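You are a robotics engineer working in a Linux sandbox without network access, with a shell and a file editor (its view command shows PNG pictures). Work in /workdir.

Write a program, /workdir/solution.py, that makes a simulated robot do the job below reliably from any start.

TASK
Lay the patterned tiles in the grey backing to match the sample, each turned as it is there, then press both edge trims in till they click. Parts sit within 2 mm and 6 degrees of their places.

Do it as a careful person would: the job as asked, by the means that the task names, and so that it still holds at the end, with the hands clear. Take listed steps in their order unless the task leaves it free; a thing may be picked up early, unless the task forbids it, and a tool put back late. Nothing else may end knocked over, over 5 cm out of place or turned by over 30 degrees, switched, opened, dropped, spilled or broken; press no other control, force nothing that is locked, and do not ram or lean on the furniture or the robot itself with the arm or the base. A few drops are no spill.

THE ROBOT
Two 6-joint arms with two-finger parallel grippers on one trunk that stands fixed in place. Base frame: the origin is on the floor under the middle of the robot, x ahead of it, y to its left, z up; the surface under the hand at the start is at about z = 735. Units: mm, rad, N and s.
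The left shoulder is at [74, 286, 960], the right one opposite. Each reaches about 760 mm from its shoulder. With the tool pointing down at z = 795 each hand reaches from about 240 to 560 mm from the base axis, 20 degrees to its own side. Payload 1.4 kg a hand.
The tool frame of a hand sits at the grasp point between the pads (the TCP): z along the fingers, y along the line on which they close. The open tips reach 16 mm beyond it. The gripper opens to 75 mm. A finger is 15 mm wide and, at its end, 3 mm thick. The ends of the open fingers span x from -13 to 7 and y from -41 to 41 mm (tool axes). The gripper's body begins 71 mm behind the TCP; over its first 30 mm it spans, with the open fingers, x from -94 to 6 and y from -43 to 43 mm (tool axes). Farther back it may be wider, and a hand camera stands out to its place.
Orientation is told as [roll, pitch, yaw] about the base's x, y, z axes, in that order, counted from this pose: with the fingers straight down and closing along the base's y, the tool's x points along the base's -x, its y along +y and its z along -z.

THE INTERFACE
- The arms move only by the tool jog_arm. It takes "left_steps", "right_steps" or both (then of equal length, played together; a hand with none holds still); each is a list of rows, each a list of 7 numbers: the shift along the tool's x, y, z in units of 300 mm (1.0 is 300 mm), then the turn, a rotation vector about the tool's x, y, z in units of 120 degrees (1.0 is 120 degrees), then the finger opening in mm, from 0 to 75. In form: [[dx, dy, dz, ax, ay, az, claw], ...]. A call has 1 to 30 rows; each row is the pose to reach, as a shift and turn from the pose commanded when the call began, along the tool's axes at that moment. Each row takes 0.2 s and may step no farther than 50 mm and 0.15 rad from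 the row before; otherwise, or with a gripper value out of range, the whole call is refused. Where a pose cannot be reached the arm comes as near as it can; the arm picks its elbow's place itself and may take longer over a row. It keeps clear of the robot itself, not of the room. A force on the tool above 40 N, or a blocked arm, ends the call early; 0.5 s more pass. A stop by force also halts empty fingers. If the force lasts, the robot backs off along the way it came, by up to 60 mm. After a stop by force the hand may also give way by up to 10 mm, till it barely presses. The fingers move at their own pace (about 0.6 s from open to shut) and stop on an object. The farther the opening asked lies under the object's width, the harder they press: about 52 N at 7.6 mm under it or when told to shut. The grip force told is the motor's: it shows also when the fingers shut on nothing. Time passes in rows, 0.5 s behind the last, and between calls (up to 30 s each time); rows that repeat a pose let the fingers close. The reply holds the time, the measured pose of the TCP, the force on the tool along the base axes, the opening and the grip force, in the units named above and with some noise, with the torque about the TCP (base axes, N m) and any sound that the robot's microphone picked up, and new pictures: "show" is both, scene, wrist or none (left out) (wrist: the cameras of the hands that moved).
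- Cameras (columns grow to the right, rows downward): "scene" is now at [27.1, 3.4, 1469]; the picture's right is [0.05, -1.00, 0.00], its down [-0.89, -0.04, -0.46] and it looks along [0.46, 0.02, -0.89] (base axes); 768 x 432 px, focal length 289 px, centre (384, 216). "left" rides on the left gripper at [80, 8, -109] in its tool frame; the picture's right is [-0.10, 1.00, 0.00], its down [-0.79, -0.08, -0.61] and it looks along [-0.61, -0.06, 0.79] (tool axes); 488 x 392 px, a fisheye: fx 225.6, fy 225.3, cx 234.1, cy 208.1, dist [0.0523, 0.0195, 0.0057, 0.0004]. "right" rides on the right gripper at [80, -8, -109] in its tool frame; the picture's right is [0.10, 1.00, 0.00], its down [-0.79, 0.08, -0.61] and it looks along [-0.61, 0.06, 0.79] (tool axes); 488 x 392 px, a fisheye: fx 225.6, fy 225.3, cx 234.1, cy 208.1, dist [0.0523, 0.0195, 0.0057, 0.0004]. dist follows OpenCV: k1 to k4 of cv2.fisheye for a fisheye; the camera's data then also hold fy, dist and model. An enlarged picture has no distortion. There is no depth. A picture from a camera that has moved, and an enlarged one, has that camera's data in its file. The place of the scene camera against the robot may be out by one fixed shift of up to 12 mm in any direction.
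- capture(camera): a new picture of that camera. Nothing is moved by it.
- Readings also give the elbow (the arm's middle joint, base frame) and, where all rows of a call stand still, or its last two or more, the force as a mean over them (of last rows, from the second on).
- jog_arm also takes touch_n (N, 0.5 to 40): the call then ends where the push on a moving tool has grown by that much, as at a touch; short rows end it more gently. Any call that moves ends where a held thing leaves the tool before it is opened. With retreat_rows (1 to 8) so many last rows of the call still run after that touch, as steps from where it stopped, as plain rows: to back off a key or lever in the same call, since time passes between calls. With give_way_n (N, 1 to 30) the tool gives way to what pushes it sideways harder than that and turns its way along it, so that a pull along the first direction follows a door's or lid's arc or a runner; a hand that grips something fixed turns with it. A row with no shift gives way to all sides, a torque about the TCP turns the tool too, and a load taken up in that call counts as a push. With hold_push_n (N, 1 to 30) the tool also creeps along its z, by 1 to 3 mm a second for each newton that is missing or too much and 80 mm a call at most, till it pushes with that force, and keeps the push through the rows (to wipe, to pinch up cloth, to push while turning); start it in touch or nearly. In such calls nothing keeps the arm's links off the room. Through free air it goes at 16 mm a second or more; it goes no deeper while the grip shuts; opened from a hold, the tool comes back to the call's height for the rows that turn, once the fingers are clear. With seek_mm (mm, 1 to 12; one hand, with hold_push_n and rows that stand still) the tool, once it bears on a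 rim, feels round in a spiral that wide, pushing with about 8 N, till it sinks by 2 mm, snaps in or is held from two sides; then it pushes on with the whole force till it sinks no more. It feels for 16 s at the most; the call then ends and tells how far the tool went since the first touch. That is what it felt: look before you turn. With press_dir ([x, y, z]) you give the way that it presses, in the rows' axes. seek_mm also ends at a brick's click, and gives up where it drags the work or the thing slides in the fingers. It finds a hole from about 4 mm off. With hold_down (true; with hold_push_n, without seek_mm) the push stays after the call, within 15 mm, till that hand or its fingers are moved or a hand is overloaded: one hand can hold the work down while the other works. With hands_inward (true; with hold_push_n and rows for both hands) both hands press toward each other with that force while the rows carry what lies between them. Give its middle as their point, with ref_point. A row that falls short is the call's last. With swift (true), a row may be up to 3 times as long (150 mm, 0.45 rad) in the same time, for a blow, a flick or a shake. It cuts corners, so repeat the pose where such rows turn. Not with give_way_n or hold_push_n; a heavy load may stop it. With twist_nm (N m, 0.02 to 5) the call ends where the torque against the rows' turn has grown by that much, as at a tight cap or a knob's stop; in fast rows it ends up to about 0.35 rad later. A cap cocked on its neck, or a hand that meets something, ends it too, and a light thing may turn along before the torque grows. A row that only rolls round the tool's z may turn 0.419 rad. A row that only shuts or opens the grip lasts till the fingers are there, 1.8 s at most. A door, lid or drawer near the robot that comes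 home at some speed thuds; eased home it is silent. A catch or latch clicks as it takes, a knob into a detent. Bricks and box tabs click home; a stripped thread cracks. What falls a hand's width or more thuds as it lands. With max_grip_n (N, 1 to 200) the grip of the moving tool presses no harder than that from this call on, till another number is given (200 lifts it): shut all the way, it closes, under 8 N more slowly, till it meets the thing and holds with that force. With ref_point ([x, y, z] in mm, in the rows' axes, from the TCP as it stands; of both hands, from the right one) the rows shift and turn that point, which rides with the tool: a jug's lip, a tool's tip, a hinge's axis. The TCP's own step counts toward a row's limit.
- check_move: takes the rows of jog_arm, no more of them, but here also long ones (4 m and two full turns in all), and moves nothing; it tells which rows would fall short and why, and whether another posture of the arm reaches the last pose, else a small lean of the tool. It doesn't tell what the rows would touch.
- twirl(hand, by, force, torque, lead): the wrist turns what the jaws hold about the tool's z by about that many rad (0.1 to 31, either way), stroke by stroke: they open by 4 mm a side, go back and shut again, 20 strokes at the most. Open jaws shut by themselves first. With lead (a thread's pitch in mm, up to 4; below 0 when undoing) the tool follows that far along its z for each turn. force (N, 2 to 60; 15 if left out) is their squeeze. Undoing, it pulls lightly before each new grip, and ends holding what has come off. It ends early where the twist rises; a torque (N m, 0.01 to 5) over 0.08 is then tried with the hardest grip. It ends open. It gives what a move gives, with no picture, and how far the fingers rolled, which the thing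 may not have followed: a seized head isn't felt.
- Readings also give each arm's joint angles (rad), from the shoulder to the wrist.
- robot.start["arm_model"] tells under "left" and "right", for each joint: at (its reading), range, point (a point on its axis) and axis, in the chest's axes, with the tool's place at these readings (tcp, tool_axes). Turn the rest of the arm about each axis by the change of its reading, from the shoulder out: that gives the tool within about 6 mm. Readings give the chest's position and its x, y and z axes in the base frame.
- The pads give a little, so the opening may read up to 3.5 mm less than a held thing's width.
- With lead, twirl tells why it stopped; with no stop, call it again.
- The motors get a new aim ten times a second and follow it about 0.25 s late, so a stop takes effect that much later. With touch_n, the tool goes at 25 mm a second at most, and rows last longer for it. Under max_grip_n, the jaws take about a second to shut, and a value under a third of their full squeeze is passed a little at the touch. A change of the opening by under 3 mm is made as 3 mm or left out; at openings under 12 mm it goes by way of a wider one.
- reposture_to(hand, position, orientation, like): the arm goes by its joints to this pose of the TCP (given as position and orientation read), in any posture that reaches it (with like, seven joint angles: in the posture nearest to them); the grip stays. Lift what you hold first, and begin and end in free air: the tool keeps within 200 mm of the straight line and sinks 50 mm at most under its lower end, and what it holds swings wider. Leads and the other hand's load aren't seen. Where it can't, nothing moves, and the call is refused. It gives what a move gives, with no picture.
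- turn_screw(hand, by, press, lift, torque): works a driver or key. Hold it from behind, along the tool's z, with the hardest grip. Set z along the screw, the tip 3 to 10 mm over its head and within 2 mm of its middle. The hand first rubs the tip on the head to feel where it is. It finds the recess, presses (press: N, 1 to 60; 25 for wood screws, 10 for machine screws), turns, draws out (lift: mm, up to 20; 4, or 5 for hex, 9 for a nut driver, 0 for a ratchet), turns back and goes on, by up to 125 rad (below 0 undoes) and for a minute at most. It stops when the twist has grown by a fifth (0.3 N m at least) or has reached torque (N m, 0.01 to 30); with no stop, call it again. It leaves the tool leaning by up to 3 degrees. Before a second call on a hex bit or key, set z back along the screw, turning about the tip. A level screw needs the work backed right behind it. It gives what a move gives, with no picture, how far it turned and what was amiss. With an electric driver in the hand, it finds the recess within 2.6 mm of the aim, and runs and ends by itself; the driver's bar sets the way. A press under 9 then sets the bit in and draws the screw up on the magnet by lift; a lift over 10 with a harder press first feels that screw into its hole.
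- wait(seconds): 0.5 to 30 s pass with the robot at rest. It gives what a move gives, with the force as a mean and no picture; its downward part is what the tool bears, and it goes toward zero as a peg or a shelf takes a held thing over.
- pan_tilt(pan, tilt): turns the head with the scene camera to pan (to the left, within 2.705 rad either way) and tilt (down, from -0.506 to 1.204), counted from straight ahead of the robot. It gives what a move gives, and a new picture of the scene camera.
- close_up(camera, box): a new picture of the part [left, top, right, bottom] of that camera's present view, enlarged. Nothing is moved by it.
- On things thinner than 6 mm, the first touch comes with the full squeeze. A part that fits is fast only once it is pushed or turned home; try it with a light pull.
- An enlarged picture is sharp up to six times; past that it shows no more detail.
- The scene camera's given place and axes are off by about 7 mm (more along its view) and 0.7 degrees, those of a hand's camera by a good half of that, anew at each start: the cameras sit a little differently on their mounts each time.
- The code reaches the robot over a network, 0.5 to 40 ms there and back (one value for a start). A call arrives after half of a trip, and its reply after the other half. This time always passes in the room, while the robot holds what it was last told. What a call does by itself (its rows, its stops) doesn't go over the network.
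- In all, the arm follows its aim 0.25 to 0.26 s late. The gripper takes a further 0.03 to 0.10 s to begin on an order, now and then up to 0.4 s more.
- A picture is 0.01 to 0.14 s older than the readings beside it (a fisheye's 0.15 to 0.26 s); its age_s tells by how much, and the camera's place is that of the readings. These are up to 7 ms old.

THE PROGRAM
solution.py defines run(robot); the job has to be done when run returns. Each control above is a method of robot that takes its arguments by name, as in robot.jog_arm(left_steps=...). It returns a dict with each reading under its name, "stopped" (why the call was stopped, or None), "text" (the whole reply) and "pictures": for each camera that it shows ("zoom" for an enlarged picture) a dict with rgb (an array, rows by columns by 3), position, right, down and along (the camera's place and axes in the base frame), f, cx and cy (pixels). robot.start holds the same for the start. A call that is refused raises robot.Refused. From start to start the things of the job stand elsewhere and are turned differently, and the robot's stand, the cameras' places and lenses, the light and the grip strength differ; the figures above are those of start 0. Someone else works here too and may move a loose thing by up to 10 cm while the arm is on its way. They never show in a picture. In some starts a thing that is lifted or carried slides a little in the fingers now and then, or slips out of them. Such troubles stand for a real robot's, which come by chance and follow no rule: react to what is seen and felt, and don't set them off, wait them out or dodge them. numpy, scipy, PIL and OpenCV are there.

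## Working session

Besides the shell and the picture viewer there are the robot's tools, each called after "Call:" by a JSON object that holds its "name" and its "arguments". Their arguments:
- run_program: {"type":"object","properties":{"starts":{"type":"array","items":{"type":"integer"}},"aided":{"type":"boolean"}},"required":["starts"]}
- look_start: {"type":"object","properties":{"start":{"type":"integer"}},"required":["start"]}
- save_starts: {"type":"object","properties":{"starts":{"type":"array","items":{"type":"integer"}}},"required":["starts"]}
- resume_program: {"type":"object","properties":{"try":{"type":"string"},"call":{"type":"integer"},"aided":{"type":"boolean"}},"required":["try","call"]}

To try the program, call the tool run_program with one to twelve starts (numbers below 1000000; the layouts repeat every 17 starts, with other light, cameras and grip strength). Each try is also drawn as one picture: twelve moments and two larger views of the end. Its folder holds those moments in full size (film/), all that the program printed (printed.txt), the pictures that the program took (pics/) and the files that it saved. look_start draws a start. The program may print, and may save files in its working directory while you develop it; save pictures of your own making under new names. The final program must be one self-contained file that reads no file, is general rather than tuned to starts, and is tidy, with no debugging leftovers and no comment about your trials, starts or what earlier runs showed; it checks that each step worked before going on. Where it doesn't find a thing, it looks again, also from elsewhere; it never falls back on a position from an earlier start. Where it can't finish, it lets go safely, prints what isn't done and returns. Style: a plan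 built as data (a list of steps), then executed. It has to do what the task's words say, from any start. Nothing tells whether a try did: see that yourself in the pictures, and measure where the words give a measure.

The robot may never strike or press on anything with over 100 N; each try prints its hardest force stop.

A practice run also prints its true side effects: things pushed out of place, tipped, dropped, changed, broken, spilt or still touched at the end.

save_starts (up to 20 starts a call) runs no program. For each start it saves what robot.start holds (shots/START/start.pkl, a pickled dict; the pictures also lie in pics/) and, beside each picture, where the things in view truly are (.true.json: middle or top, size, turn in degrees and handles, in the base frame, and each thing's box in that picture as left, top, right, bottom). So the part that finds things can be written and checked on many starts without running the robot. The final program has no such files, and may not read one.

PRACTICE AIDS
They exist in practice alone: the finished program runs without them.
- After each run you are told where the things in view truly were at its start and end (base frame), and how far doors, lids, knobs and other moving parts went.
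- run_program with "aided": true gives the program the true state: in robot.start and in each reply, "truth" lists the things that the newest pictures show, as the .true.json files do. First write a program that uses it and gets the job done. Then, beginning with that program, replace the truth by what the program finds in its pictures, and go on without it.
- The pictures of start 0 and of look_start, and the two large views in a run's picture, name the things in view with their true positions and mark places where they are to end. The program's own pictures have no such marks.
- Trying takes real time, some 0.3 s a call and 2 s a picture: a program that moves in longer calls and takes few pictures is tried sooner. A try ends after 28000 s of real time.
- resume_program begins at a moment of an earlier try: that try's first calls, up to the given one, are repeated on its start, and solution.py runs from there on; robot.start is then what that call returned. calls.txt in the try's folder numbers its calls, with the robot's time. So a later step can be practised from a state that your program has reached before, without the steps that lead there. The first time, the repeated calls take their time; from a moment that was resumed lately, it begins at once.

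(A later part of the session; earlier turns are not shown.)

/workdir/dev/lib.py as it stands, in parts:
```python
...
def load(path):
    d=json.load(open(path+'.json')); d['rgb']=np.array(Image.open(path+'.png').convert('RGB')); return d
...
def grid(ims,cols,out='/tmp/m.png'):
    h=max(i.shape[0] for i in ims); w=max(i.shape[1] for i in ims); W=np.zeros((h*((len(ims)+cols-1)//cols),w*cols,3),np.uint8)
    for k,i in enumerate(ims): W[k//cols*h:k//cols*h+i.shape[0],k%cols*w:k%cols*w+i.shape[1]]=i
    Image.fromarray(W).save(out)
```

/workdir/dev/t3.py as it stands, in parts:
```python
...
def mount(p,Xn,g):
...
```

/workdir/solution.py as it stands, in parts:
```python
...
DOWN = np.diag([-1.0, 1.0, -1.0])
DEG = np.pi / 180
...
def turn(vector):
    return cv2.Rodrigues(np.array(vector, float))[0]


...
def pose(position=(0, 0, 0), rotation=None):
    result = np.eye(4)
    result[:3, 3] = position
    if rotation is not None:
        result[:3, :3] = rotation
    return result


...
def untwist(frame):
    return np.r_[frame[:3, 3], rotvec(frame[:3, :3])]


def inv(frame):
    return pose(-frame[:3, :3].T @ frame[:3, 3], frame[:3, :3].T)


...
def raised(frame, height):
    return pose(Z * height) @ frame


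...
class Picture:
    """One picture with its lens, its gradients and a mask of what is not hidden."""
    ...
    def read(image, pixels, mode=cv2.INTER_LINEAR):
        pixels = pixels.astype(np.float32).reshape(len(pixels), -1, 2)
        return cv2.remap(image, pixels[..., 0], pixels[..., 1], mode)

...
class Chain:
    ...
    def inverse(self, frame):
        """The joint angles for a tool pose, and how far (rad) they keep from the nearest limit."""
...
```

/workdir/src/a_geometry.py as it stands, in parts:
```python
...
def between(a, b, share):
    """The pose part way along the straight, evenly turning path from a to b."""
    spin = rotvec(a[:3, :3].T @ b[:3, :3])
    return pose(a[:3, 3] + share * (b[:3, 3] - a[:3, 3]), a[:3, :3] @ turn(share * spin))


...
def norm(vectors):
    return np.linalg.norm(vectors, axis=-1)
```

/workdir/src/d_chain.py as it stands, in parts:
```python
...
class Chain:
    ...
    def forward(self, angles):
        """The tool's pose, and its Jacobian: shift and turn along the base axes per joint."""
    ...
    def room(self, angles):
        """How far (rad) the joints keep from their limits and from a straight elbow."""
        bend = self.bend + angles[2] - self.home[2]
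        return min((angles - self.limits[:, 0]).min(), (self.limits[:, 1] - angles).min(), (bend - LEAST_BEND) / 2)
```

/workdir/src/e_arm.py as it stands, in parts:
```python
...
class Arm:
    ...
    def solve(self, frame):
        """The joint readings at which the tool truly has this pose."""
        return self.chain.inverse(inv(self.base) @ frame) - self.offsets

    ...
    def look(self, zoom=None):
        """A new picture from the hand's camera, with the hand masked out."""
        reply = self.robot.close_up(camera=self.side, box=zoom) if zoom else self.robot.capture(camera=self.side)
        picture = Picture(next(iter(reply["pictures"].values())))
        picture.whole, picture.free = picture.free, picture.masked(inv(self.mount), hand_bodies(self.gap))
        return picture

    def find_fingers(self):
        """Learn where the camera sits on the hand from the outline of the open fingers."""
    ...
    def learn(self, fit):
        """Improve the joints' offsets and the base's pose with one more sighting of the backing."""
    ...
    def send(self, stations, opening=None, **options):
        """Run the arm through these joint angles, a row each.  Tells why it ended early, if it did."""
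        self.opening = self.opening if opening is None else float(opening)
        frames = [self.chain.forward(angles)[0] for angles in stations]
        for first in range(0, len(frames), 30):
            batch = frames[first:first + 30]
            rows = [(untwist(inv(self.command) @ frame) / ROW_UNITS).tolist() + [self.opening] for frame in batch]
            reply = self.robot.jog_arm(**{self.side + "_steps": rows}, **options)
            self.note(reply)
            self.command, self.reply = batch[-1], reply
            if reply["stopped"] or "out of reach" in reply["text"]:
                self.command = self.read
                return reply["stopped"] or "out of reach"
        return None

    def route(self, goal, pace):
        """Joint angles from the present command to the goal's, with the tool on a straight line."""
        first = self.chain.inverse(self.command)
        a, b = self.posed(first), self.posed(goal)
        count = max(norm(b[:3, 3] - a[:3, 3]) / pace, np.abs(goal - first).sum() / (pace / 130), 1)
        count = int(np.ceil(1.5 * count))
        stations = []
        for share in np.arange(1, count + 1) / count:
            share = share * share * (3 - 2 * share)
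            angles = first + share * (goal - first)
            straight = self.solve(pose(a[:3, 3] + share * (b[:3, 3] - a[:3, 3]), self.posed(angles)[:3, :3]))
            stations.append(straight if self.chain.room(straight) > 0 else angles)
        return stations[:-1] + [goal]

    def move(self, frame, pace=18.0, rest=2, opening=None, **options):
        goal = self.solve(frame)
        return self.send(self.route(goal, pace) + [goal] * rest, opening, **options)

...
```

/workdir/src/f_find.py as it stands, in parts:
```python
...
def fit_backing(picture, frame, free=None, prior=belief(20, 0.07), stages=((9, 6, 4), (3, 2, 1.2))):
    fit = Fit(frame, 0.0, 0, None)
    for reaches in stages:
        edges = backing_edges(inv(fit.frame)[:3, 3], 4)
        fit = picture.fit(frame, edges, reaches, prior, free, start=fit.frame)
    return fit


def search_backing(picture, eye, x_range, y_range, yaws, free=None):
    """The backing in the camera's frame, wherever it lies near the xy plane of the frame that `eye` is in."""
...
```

```bash
cd /workdir; cat > dev/build.sh <<'EOF'
#!/bin/bash
cd /workdir; cat src/*.py "$@" > solution.py; python3 -m py_compile solution.py && wc -l solution.py
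EOF
chmod +x dev/build.sh
cat > dev/common.py <<'EOF'

import pickle
np.set_printoptions(precision=2,suppress=True,linewidth=200)
U=np.repeat([1,DEG],3)
def hand(x,y,z,yaw=0,pitch=0,roll=0): return pose((x,y,z),turn(Z*yaw*DEG)@DOWN@turn(Y*pitch*DEG)@turn(X*roll*DEG))
LOG=[]
def keep(a,p,tag):
    LOG.append((tag,a.side,a.tool,a.mount,a.gap,p.data)); return p
_init=Picture.__init__
def _i(s,d): _init(s,d); s.data=d
Picture.__init__=_i
def park(a):
    sg=1 if a.side=='left' else -1
    q=a.chain.inverse(hand(230,sg*420,1000)); a.send(a.route(q,30))
def setup(a):
    sg=1 if a.side=='left' else -1
    a.move(hand(370,sg*60,1000),30); print(a.side,'fingers',a.find_fingers(),a.mount[:3,3])
    f=search_backing(a.look(),raised(a.eye,-765),(150,750),(-400,500),np.arange(-90,90,3)*DEG); a.learn(f)
    for x,y,z,yaw in((-40,sg*60,150,0),(-40,sg*150,110,-sg*80),(-60,sg*50,130,sg*40)):
        T=hand(x,y,z,yaw)
        while a.room(T)<.05: T=pose((-10,sg*8,0))@T
        a.move(T,30); p=keep(a,a.look(),'cal'); f=fit_backing(p,inv(a.eye))
        if f.support<.85: f=search_backing(p,a.eye,(-110,110),(-180,180),np.arange(-8,9,2)*DEG)
        if f: print(' cal %.2f'%f.support,untwist(inv(a.tool)@inv(a.mount@f.frame))/U); a.learn(f)
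EOF
cat > dev/e1.py <<'EOF'
def run(robot):
  try:
    A={n:Arm(robot,n) for n in('left','right')}; park(A['right']); a=A['left']; setup(a)
    for T in(hand(0,20,200,0,-50),hand(60,20,180,0,-60),hand(0,20,260,0,-40)):
        print('room',a.room(T))
        if a.room(T)>0: a.move(T,30); keep(a,a.look(),'sample'); keep(a,a.look([110,10,360,200]),'samplez')
    a.move(hand(0,150,120),30)
    for x,y in((20,225),(-25,315),(-70,225)):
        a.move(hand(x,y,40)); keep(a,a.look(),'tile'); keep(a,a.look(TIPS_BOX),'tilez')
    H=[]
    for T in(hand(-27,100,60,0),hand(27,-54,60,60)):
        a.move(T); q0=a.solve(T)
        seq=list(np.arange(0,30,2))+list(np.arange(30,-10,-2))+list(np.arange(-10,20,1))
        for d in seq:
            a.send([q0+d*1e-3]); H.append((d,(a.angles-q0)*1e3))
    pickle.dump(H,open('H.pkl','wb'))
  finally: pickle.dump(LOG,open('log.pkl','wb'))
EOF
dev/build.sh dev/common.py dev/e1.py; python3 - <<'EOF'
exec(open('/workdir/dev/lib.py').read()); exec(open('/workdir/dev/common.py').read())
print(hand(0,0,0,0,-50)[:3,2])
EOF
```

```text
693 solution.py
[ 0.77  0.   -0.64]
```

Call:
{"name": "run_program", "arguments": {"starts": [1,11]}}

```text
start 1: the program crashed; ended at 15 s after 9 calls; force stops 0; side effects: none; picture: runs/006_start1/film.png
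truly, at the start (base frame, mm): yellow patterned tile middle [385.0, -150.0, 759.0], turned 87.0 degrees; blue patterned tile middle [295.0, 300.0, 759.0], turned -93.0 degrees; green patterned tile middle [340.0, 390.0, 759.0], turned 177.0 degrees; blue patterned tile middle [340.0, -240.0, 759.0], turned -177.0 degrees; yellow patterned tile middle [385.0, 300.0, 759.0], turned -90.0 degrees; blue patterned tile middle [295.0, -150.0, 759.0], turned 3.0 degrees; yellow patterned tile middle [430.0, -240.0, 759.0], turned -93.0 degrees; green patterned tile middle [475.0, -150.0, 759.0], turned 180.0 degrees; yellow patterned tile middle [475.0, 300.0, 759.0], turned 93.0 degrees; blue patterned tile middle [430.0, 390.0, 759.0], turned 90.0 degrees; aluminium edge trim middle [223.0, -37.0, 757.0], turned -94.0 degrees; aluminium edge trim middle [554.0, -101.0, 757.0], turned 79.0 degrees; grey tile backing middle [365.0, 75.0, 758.0], turned -90.0 degrees; tiling kit board middle [465.0, 75.0, 745.0], turned -90.0 degrees; finished border sample middle [660.0, 75.0, 830.0], turned -90.0 degrees; orange work t-shirt middle [360.0, -554.0, 776.0], its own corners (two of the hem, then the upper outer ends) [[224.0, -510.0, 737.0], [360.0, -536.0, 736.0], [274.0, -631.0, 738.0], [290.0, -475.0, 736.0]], the middle of its top edge [499.0, -563.0, 744.0], 13% lying open
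truly, at the end (base frame, mm): yellow patterned tile middle [385.0, -150.0, 759.0], turned 87.0 degrees; blue patterned tile middle [295.0, 300.0, 759.0], turned -93.0 degrees; green patterned tile middle [340.0, 390.0, 759.0], turned 177.0 degrees; blue patterned tile middle [340.0, -240.0, 759.0], turned -177.0 degrees; yellow patterned tile middle [385.0, 300.0, 759.0], turned -90.0 degrees; blue patterned tile middle [295.0, -150.0, 759.0], turned 3.0 degrees; yellow patterned tile middle [430.0, -240.0, 759.0], turned -93.0 degrees; green patterned tile middle [475.0, -150.0, 759.0], turned 180.0 degrees; yellow patterned tile middle [475.0, 300.0, 759.0], turned 93.0 degrees; blue patterned tile middle [430.0, 390.0, 759.0], turned 90.0 degrees; aluminium edge trim middle [223.0, -37.0, 757.0], turned -94.0 degrees; aluminium edge trim middle [554.0, -101.0, 757.0], turned 79.0 degrees; grey tile backing middle [365.0, 75.0, 758.0], turned -90.0 degrees; tiling kit board middle [465.0, 75.0, 745.0], turned -90.0 degrees; orange work t-shirt middle [360.0, -554.0, 776.0], its own corners (two of the hem, then the upper outer ends) [[224.0, -510.0, 737.0], [360.0, -536.0, 736.0], [274.0, -631.0, 738.0], [290.0, -475.0, 736.0]], the middle of its top edge [499.0, -563.0, 744.0], 13% lying open; finished border sample middle [660.0, 75.0, 830.0], turned -90.0 degrees
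left fingers True [  78.39    5.4  -105.02]
 cal 0.95 [-4.18  1.97 -0.06  0.2  -0.06  0.2 ]
 cal 0.96 [ 0.88  4.02  1.34 -0.22 -0.38  0.09]
Traceback (most recent call last):
  File "solution.py", line 679, in run
    A={n:Arm(robot,n) for n in('left','right')}; park(A['right']); a=A['left']; setup(a)
                                                                                ~~~~~^^^
  File "solution.py", line 674, in setup
    a.move(T,30); p=keep(a,a.look(),'cal'); f=fit_backing(p,inv(a.eye))
    ~~~~~~^^^^^^
  File "solution.py", line 598, in move
    return self.send(self.route(goal, pace) + [goal] * rest, opening, **options)
           ~~~~~~~~~^^^^^^^^^^^^^^^^^^^^^^^^^^^^^^^^^^^^^^^^^^^^^^^^^^^^^^^^^^^^
  File "solution.py", line 574, in send
    reply = self.robot.jog_arm(**{self.side + "_steps": rows}, **options)
Refused: row 6 steps farther than a row can; nothing moved

start 11: the program crashed; ended at 14 s after 9 calls; force stops 0; side effects: none; picture: runs/006_start11/film.png
truly, at the start (base frame, mm): yellow patterned tile middle [385.0, -200.0, 759.0], turned 87.0 degrees; blue patterned tile middle [295.0, 250.0, 759.0], turned -93.0 degrees; green patterned tile middle [340.0, 340.0, 759.0], turned 177.0 degrees; blue patterned tile middle [340.0, -290.0, 759.0], turned -177.0 degrees; yellow patterned tile middle [385.0, 250.0, 759.0], turned -90.0 degrees; blue patterned tile middle [295.0, -200.0, 759.0], turned 3.0 degrees; yellow patterned tile middle [430.0, -290.0, 759.0], turned -93.0 degrees; green patterned tile middle [475.0, -200.0, 759.0], turned -180.0 degrees; yellow patterned tile middle [475.0, 250.0, 759.0], turned 93.0 degrees; blue patterned tile middle [430.0, 340.0, 759.0], turned 90.0 degrees; aluminium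 edge trim middle [495.0, 25.0, 757.0], turned -90.0 degrees; aluminium edge trim middle [540.0, 25.0, 757.0], turned -90.0 degrees; grey tile backing middle [365.0, 25.0, 758.0], turned -90.0 degrees; tiling kit board middle [465.0, 25.0, 745.0], turned -90.0 degrees; finished border sample middle [660.0, 25.0, 830.0], turned -90.0 degrees; orange work t-shirt middle [360.0, -604.0, 776.0], its own corners (two of the hem, then the upper outer ends) [[224.0, -560.0, 737.0], [360.0, -586.0, 736.0], [274.0, -681.0, 738.0], [290.0, -525.0, 736.0]], the middle of its top edge [499.0, -613.0, 744.0], 13% lying open
truly, at the end (base frame, mm): yellow patterned tile middle [385.0, -200.0, 759.0], turned 87.0 degrees; blue patterned tile middle [295.0, 250.0, 759.0], turned -93.0 degrees; green patterned tile middle [340.0, 340.0, 759.0], turned 177.0 degrees; blue patterned tile middle [340.0, -290.0, 759.0], turned -177.0 degrees; yellow patterned tile middle [385.0, 250.0, 759.0], turned -90.0 degrees; blue patterned tile middle [295.0, -200.0, 759.0], turned 3.0 degrees; yellow patterned tile middle [430.0, -290.0, 759.0], turned -93.0 degrees; green patterned tile middle [475.0, -200.0, 759.0], turned -180.0 degrees; yellow patterned tile middle [475.0, 250.0, 759.0], turned 93.0 degrees; blue patterned tile middle [430.0, 340.0, 759.0], turned 90.0 degrees; aluminium edge trim middle [495.0, 25.0, 757.0], turned -90.0 degrees; aluminium edge trim middle [540.0, 25.0, 757.0], turned -90.0 degrees; grey tile backing middle [365.0, 25.0, 758.0], turned -90.0 degrees; tiling kit board middle [465.0, 25.0, 745.0], turned -90.0 degrees; orange work t-shirt middle [360.0, -604.0, 776.0], its own corners (two of the hem, then the upper outer ends) [[224.0, -560.0, 737.0],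 [360.0, -586.0, 736.0], [274.0, -681.0, 738.0], [290.0, -525.0, 736.0]], the middle of its top edge [499.0, -613.0, 744.0], 13% lying open; finished border sample middle [660.0, 25.0, 830.0], turned -90.0 degrees
left fingers True [  79.58    7.87 -105.5 ]
 cal 0.97 [ 1.11 -1.77  0.39 -0.04  0.09  0.06]
 cal 1.00 [-4.1  -3.03  1.71 -0.21 -0.36 -0.07]
Traceback (most recent call last):
  File "solution.py", line 679, in run
    A={n:Arm(robot,n) for n in('left','right')}; park(A['right']); a=A['left']; setup(a)
                                                                                ~~~~~^^^
  File "solution.py", line 674, in setup
    a.move(T,30); p=keep(a,a.look(),'cal'); f=fit_backing(p,inv(a.eye))
    ~~~~~~^^^^^^
  File "solution.py", line 598, in move
    return self.send(self.route(goal, pace) + [goal] * rest, opening, **options)
           ~~~~~~~~~^^^^^^^^^^^^^^^^^^^^^^^^^^^^^^^^^^^^^^^^^^^^^^^^^^^^^^^^^^^^
  File "solution.py", line 574, in send
    reply = self.robot.jog_arm(**{self.side + "_steps": rows}, **options)
Refused: row 6 steps farther than a row can; nothing moved
```

```bash
cd /workdir; python3 - <<'EOF'
s=open('src/e_arm.py').read()
s=s.replace('''        frames = [self.chain.forward(angles)[0] for angles in stations]
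''','''        frames, last = [], self.command
        for angles in stations:
            frame = self.chain.forward(angles)[0]
            step = untwist(inv(last) @ frame)
            count = int(max(norm(step[:3]) / 45, norm(step[3:]) / 0.14)) + 1
            frames += [between(last, frame, (k + 1) / count) for k in range(count)]
            last = frame
''')
s=s.replace("np.abs(goal - first).sum() / (pace / 130), 1)","np.abs(goal - first).max() / min(0.12, pace / 150), 1)")
open('src/e_arm.py','w').write(s)
EOF
dev/build.sh dev/common.py dev/e1.py
```

```text
699 solution.py
```

Call:
{"name": "run_program", "arguments": {"starts": [1,11], "aided": true}}

```text
start 1: the program ran to its end; ended at 146 s after 161 calls; force stops 0; side effects: none; picture: runs/007_start1/film.png
truly, at the start (base frame, mm): yellow patterned tile middle [385.0, -150.0, 759.0], turned 87.0 degrees; blue patterned tile middle [295.0, 300.0, 759.0], turned -93.0 degrees; green patterned tile middle [340.0, 390.0, 759.0], turned 177.0 degrees; blue patterned tile middle [340.0, -240.0, 759.0], turned -177.0 degrees; yellow patterned tile middle [385.0, 300.0, 759.0], turned -90.0 degrees; blue patterned tile middle [295.0, -150.0, 759.0], turned 3.0 degrees; yellow patterned tile middle [430.0, -240.0, 759.0], turned -93.0 degrees; green patterned tile middle [475.0, -150.0, 759.0], turned 180.0 degrees; yellow patterned tile middle [475.0, 300.0, 759.0], turned 93.0 degrees; blue patterned tile middle [430.0, 390.0, 759.0], turned 90.0 degrees; aluminium edge trim middle [223.0, -37.0, 757.0], turned -94.0 degrees; aluminium edge trim middle [554.0, -101.0, 757.0], turned 79.0 degrees; grey tile backing middle [365.0, 75.0, 758.0], turned -90.0 degrees; tiling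 kit board middle [465.0, 75.0, 745.0], turned -90.0 degrees; finished border sample middle [660.0, 75.0, 830.0], turned -90.0 degrees; orange work t-shirt middle [360.0, -554.0, 776.0], its own corners (two of the hem, then the upper outer ends) [[224.0, -510.0, 737.0], [360.0, -536.0, 736.0], [274.0, -631.0, 738.0], [290.0, -475.0, 736.0]], the middle of its top edge [499.0, -563.0, 744.0], 13% lying open
truly, at the end (base frame, mm): yellow patterned tile middle [385.0, -150.0, 759.0], turned 87.0 degrees; blue patterned tile middle [295.0, 300.0, 759.0], turned -93.0 degrees; green patterned tile middle [340.0, 390.0, 759.0], turned 177.0 degrees; blue patterned tile middle [340.0, -240.0, 759.0], turned -177.0 degrees; yellow patterned tile middle [385.0, 300.0, 759.0], turned -90.0 degrees; blue patterned tile middle [295.0, -150.0, 759.0], turned 3.0 degrees; yellow patterned tile middle [430.0, -240.0, 759.0], turned -93.0 degrees; green patterned tile middle [475.0, -150.0, 759.0], turned 180.0 degrees; yellow patterned tile middle [475.0, 300.0, 759.0], turned 93.0 degrees; blue patterned tile middle [430.0, 390.0, 759.0], turned 90.0 degrees; aluminium edge trim middle [223.0, -37.0, 757.0], turned -94.0 degrees; aluminium edge trim middle [554.0, -101.0, 757.0], turned 79.0 degrees; grey tile backing middle [365.0, 75.0, 758.0], turned -90.0 degrees; tiling kit board middle [465.0, 75.0, 745.0], turned -90.0 degrees; finished border sample middle [660.0, 75.0, 830.0], turned -90.0 degrees; orange work t-shirt middle [360.0, -554.0, 776.0], its own corners (two of the hem, then the upper outer ends) [[224.0, -510.0, 737.0], [360.0, -536.0, 736.0], [274.0, -631.0, 738.0], [290.0, -475.0, 736.0]], the middle of its top edge [499.0, -563.0, 744.0], 13% lying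 open
left fingers True [  78.39    5.4  -105.02]
 cal 0.95 [-4.44  2.4  -0.48  0.18 -0.06  0.23]
 cal 0.94 [ 0.87  3.73  1.8  -0.14 -0.5   0.07]
 cal 0.93 [-3.38  3.21 -0.5  -0.05  0.01 -0.09]
room 0.7461103135239155
room 0.7899809137708125
room 0.5470783089719113

start 11: the program ran to its end; ended at 145 s after 161 calls; force stops 0; side effects: none; picture: runs/007_start11/film.png
truly, at the start (base frame, mm): yellow patterned tile middle [385.0, -200.0, 759.0], turned 87.0 degrees; blue patterned tile middle [295.0, 250.0, 759.0], turned -93.0 degrees; green patterned tile middle [340.0, 340.0, 759.0], turned 177.0 degrees; blue patterned tile middle [340.0, -290.0, 759.0], turned -177.0 degrees; yellow patterned tile middle [385.0, 250.0, 759.0], turned -90.0 degrees; blue patterned tile middle [295.0, -200.0, 759.0], turned 3.0 degrees; yellow patterned tile middle [430.0, -290.0, 759.0], turned -93.0 degrees; green patterned tile middle [475.0, -200.0, 759.0], turned -180.0 degrees; yellow patterned tile middle [475.0, 250.0, 759.0], turned 93.0 degrees; blue patterned tile middle [430.0, 340.0, 759.0], turned 90.0 degrees; aluminium edge trim middle [495.0, 25.0, 757.0], turned -90.0 degrees; aluminium edge trim middle [540.0, 25.0, 757.0], turned -90.0 degrees; grey tile backing middle [365.0, 25.0, 758.0], turned -90.0 degrees; tiling kit board middle [465.0, 25.0, 745.0], turned -90.0 degrees; finished border sample middle [660.0, 25.0, 830.0], turned -90.0 degrees; orange work t-shirt middle [360.0, -604.0, 776.0], its own corners (two of the hem, then the upper outer ends) [[224.0, -560.0, 737.0], [360.0, -586.0, 736.0], [274.0, -681.0, 738.0], [290.0, -525.0, 736.0]], the middle of its top edge [499.0, -613.0, 744.0], 13% lying open
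truly, at the end (base frame, mm): yellow patterned tile middle [385.0, -200.0, 759.0], turned 87.0 degrees; blue patterned tile middle [295.0, 250.0, 759.0], turned -93.0 degrees; green patterned tile middle [340.0, 340.0, 759.0], turned 177.0 degrees; blue patterned tile middle [340.0, -290.0, 759.0], turned -177.0 degrees; yellow patterned tile middle [385.0, 250.0, 759.0], turned -90.0 degrees; blue patterned tile middle [295.0, -200.0, 759.0], turned 3.0 degrees; yellow patterned tile middle [430.0, -290.0, 759.0], turned -93.0 degrees; green patterned tile middle [475.0, -200.0, 759.0], turned -180.0 degrees; yellow patterned tile middle [475.0, 250.0, 759.0], turned 93.0 degrees; blue patterned tile middle [430.0, 340.0, 759.0], turned 90.0 degrees; aluminium edge trim middle [495.0, 25.0, 757.0], turned -90.0 degrees; aluminium edge trim middle [540.0, 25.0, 757.0], turned -90.0 degrees; grey tile backing middle [365.0, 25.0, 758.0], turned -90.0 degrees; tiling kit board middle [465.0, 25.0, 745.0], turned -90.0 degrees; finished border sample middle [660.0, 25.0, 830.0], turned -90.0 degrees; orange work t-shirt middle [360.0, -604.0, 776.0], its own corners (two of the hem, then the upper outer ends) [[224.0, -560.0, 737.0], [360.0, -586.0, 736.0], [274.0, -681.0, 738.0], [290.0, -525.0, 736.0]], the middle of its top edge [499.0, -613.0, 744.0], 13% lying open
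left fingers True [  79.55    7.83 -105.51]
 cal 0.96 [ 1.21 -1.97  0.27 -0.19  0.02 -0.05]
 cal 1.00 [-4.25 -3.51  1.61 -0.22 -0.36  0.02]
 cal 0.95 [-2.57  1.66 -1.01 -0.22  0.21 -0.22]
room 0.6660910754353839
room 0.717915403190112
room 0.4706010447366826
```

```bash
cd /workdir; python3 - <<'EOF'
exec(open('/workdir/dev/lib.py').read())
import matplotlib; matplotlib.use('Agg'); import matplotlib.pyplot as plt
f,ax=plt.subplots(4,6,figsize=(18,11))
for i,s in enumerate((1,11)):
    H=pickle.load(open(f'runs/007_start{s}/H.pkl','rb')); n=len(H)//2
    for k in(0,1):
        h=H[k*n:k*n+n]; d=[a for a,b in h]; q=np.array([b for a,b in h])
        for j in range(6): ax[2*i+k,j].plot(d,q[:,j],'.-'); ax[2*i+k,j].grid(); ax[2*i+k,j].set_title(f'J{j+1}')
plt.tight_layout(); plt.savefig('/tmp/h.png',dpi=90)
ims=[]
for s in(1,11):
    L=pickle.load(open(f'runs/007_start{s}/log.pkl','rb'))
    ims+=[d['rgb'] for t,*_,d in L if t in('sample','samplez','tilez')][:9]+[np.zeros((9,9,3),np.uint8)]
grid(ims,5)
EOF
```

```text
Traceback (most recent call last):
  File "<stdin>", line 2, in <module>
ModuleNotFoundError: No module named 'matplotlib'
```

View /tmp/m.png

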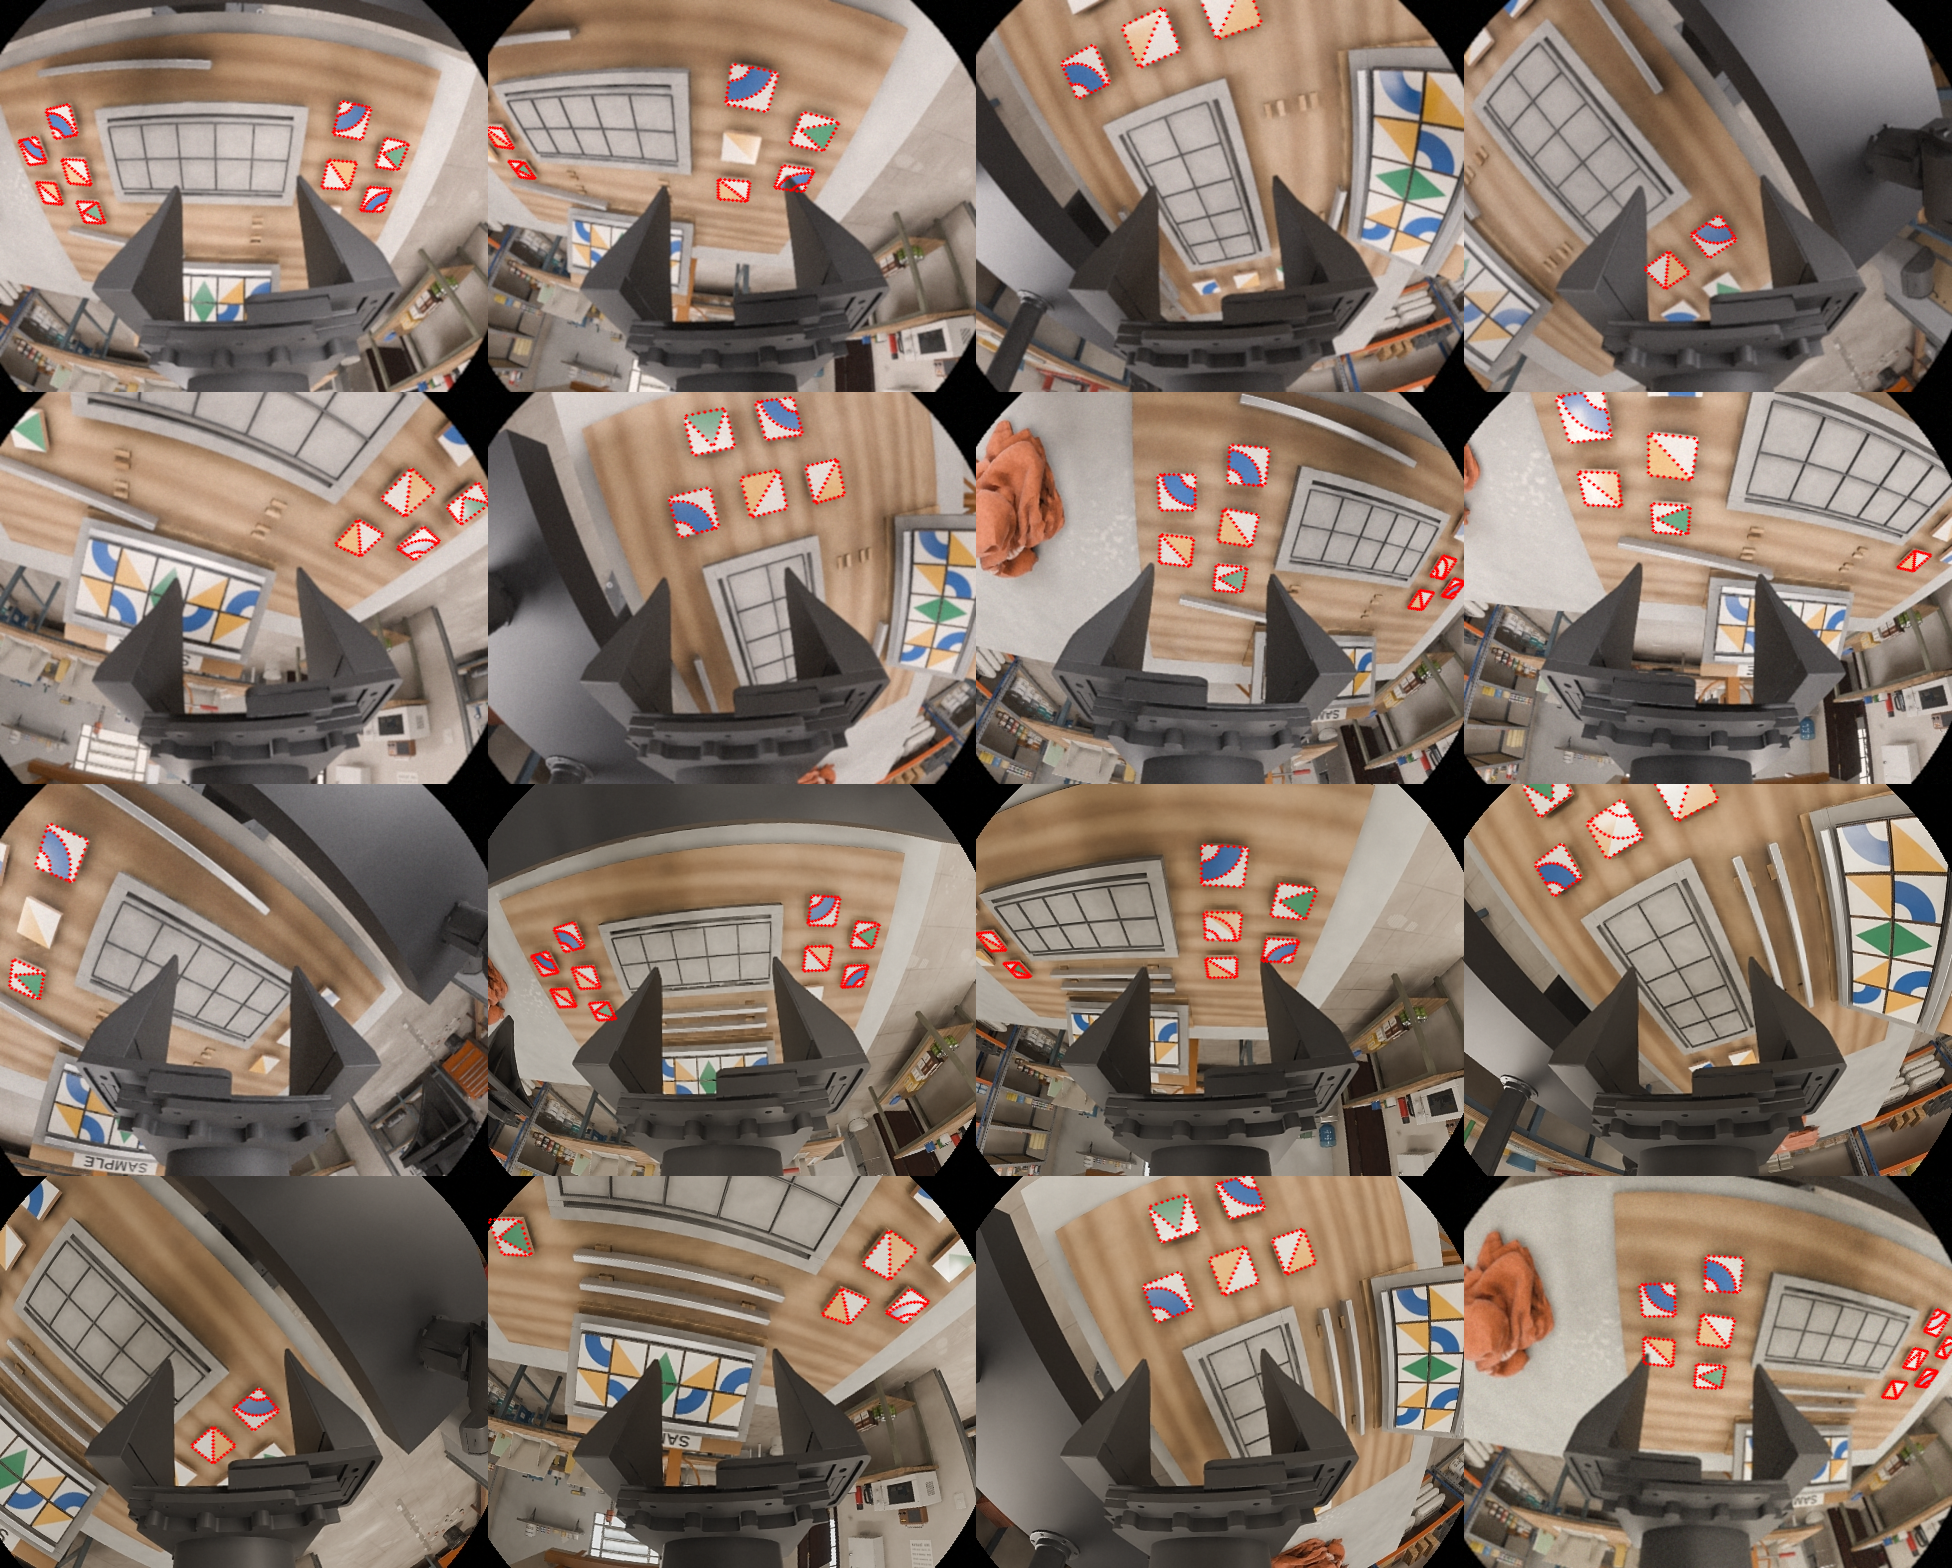

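View /tmp/h.png

```text
The path /tmp/h.png does not exist. Please provide a valid path.
```

```bash
cd /workdir; cat >> dev/lib.py <<'EOF'
def plot(series,w=300,h=240,title=''):
    im=np.full((h,w,3),255,np.uint8); xs=np.concatenate([np.array(x,float) for x,y in series]); ys=np.concatenate([np.array(y,float) for x,y in series])
    fx=lambda x:10+(w-20)*(np.array(x)-xs.min())/(np.ptp(xs)+1e-9); fy=lambda y:h-10-(h-30)*(np.array(y)-ys.min())/(np.ptp(ys)+1e-9)
    for k,(x,y) in enumerate(series):
        c=[(200,0,0),(0,0,200),(0,150,0),(150,100,0)][k%4]; P=np.c_[fx(x),fy(y)].astype(np.int32); cv2.polylines(im,[P],False,c,1,cv2.LINE_AA)
        for p in P: cv2.circle(im,tuple(p.tolist()),2,c,-1)
    cv2.putText(im,'%s x%.0f..%.0f y%.1f..%.1f'%(title,xs.min(),xs.max(),ys.min(),ys.max()),(4,14),0,.42,(0,0,0),1,cv2.LINE_AA); return im
EOF
python3 - <<'EOF'
exec(open('/workdir/dev/lib.py').read())
ims=[]
for i,s in enumerate((1,11)):
    H=pickle.load(open(f'runs/007_start{s}/H.pkl','rb')); n=len(H)//2
    for k in(0,1):
        h=H[k*n:k*n+n]; d=[a for a,b in h]; q=np.array([b for a,b in h])
        for j in range(6): ims.append(plot([(d,q[:,j])],title=f'J{j+1}'))
grid(ims,6,'/tmp/h.png')
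ims=[]
for s in(1,11):
    L=pickle.load(open(f'runs/007_start{s}/log.pkl','rb'))
    ims+=[d['rgb'] for t,*_,d in L if t in('samplez','tilez')]
grid(ims,3)
EOF
```

```text
(no output)
```

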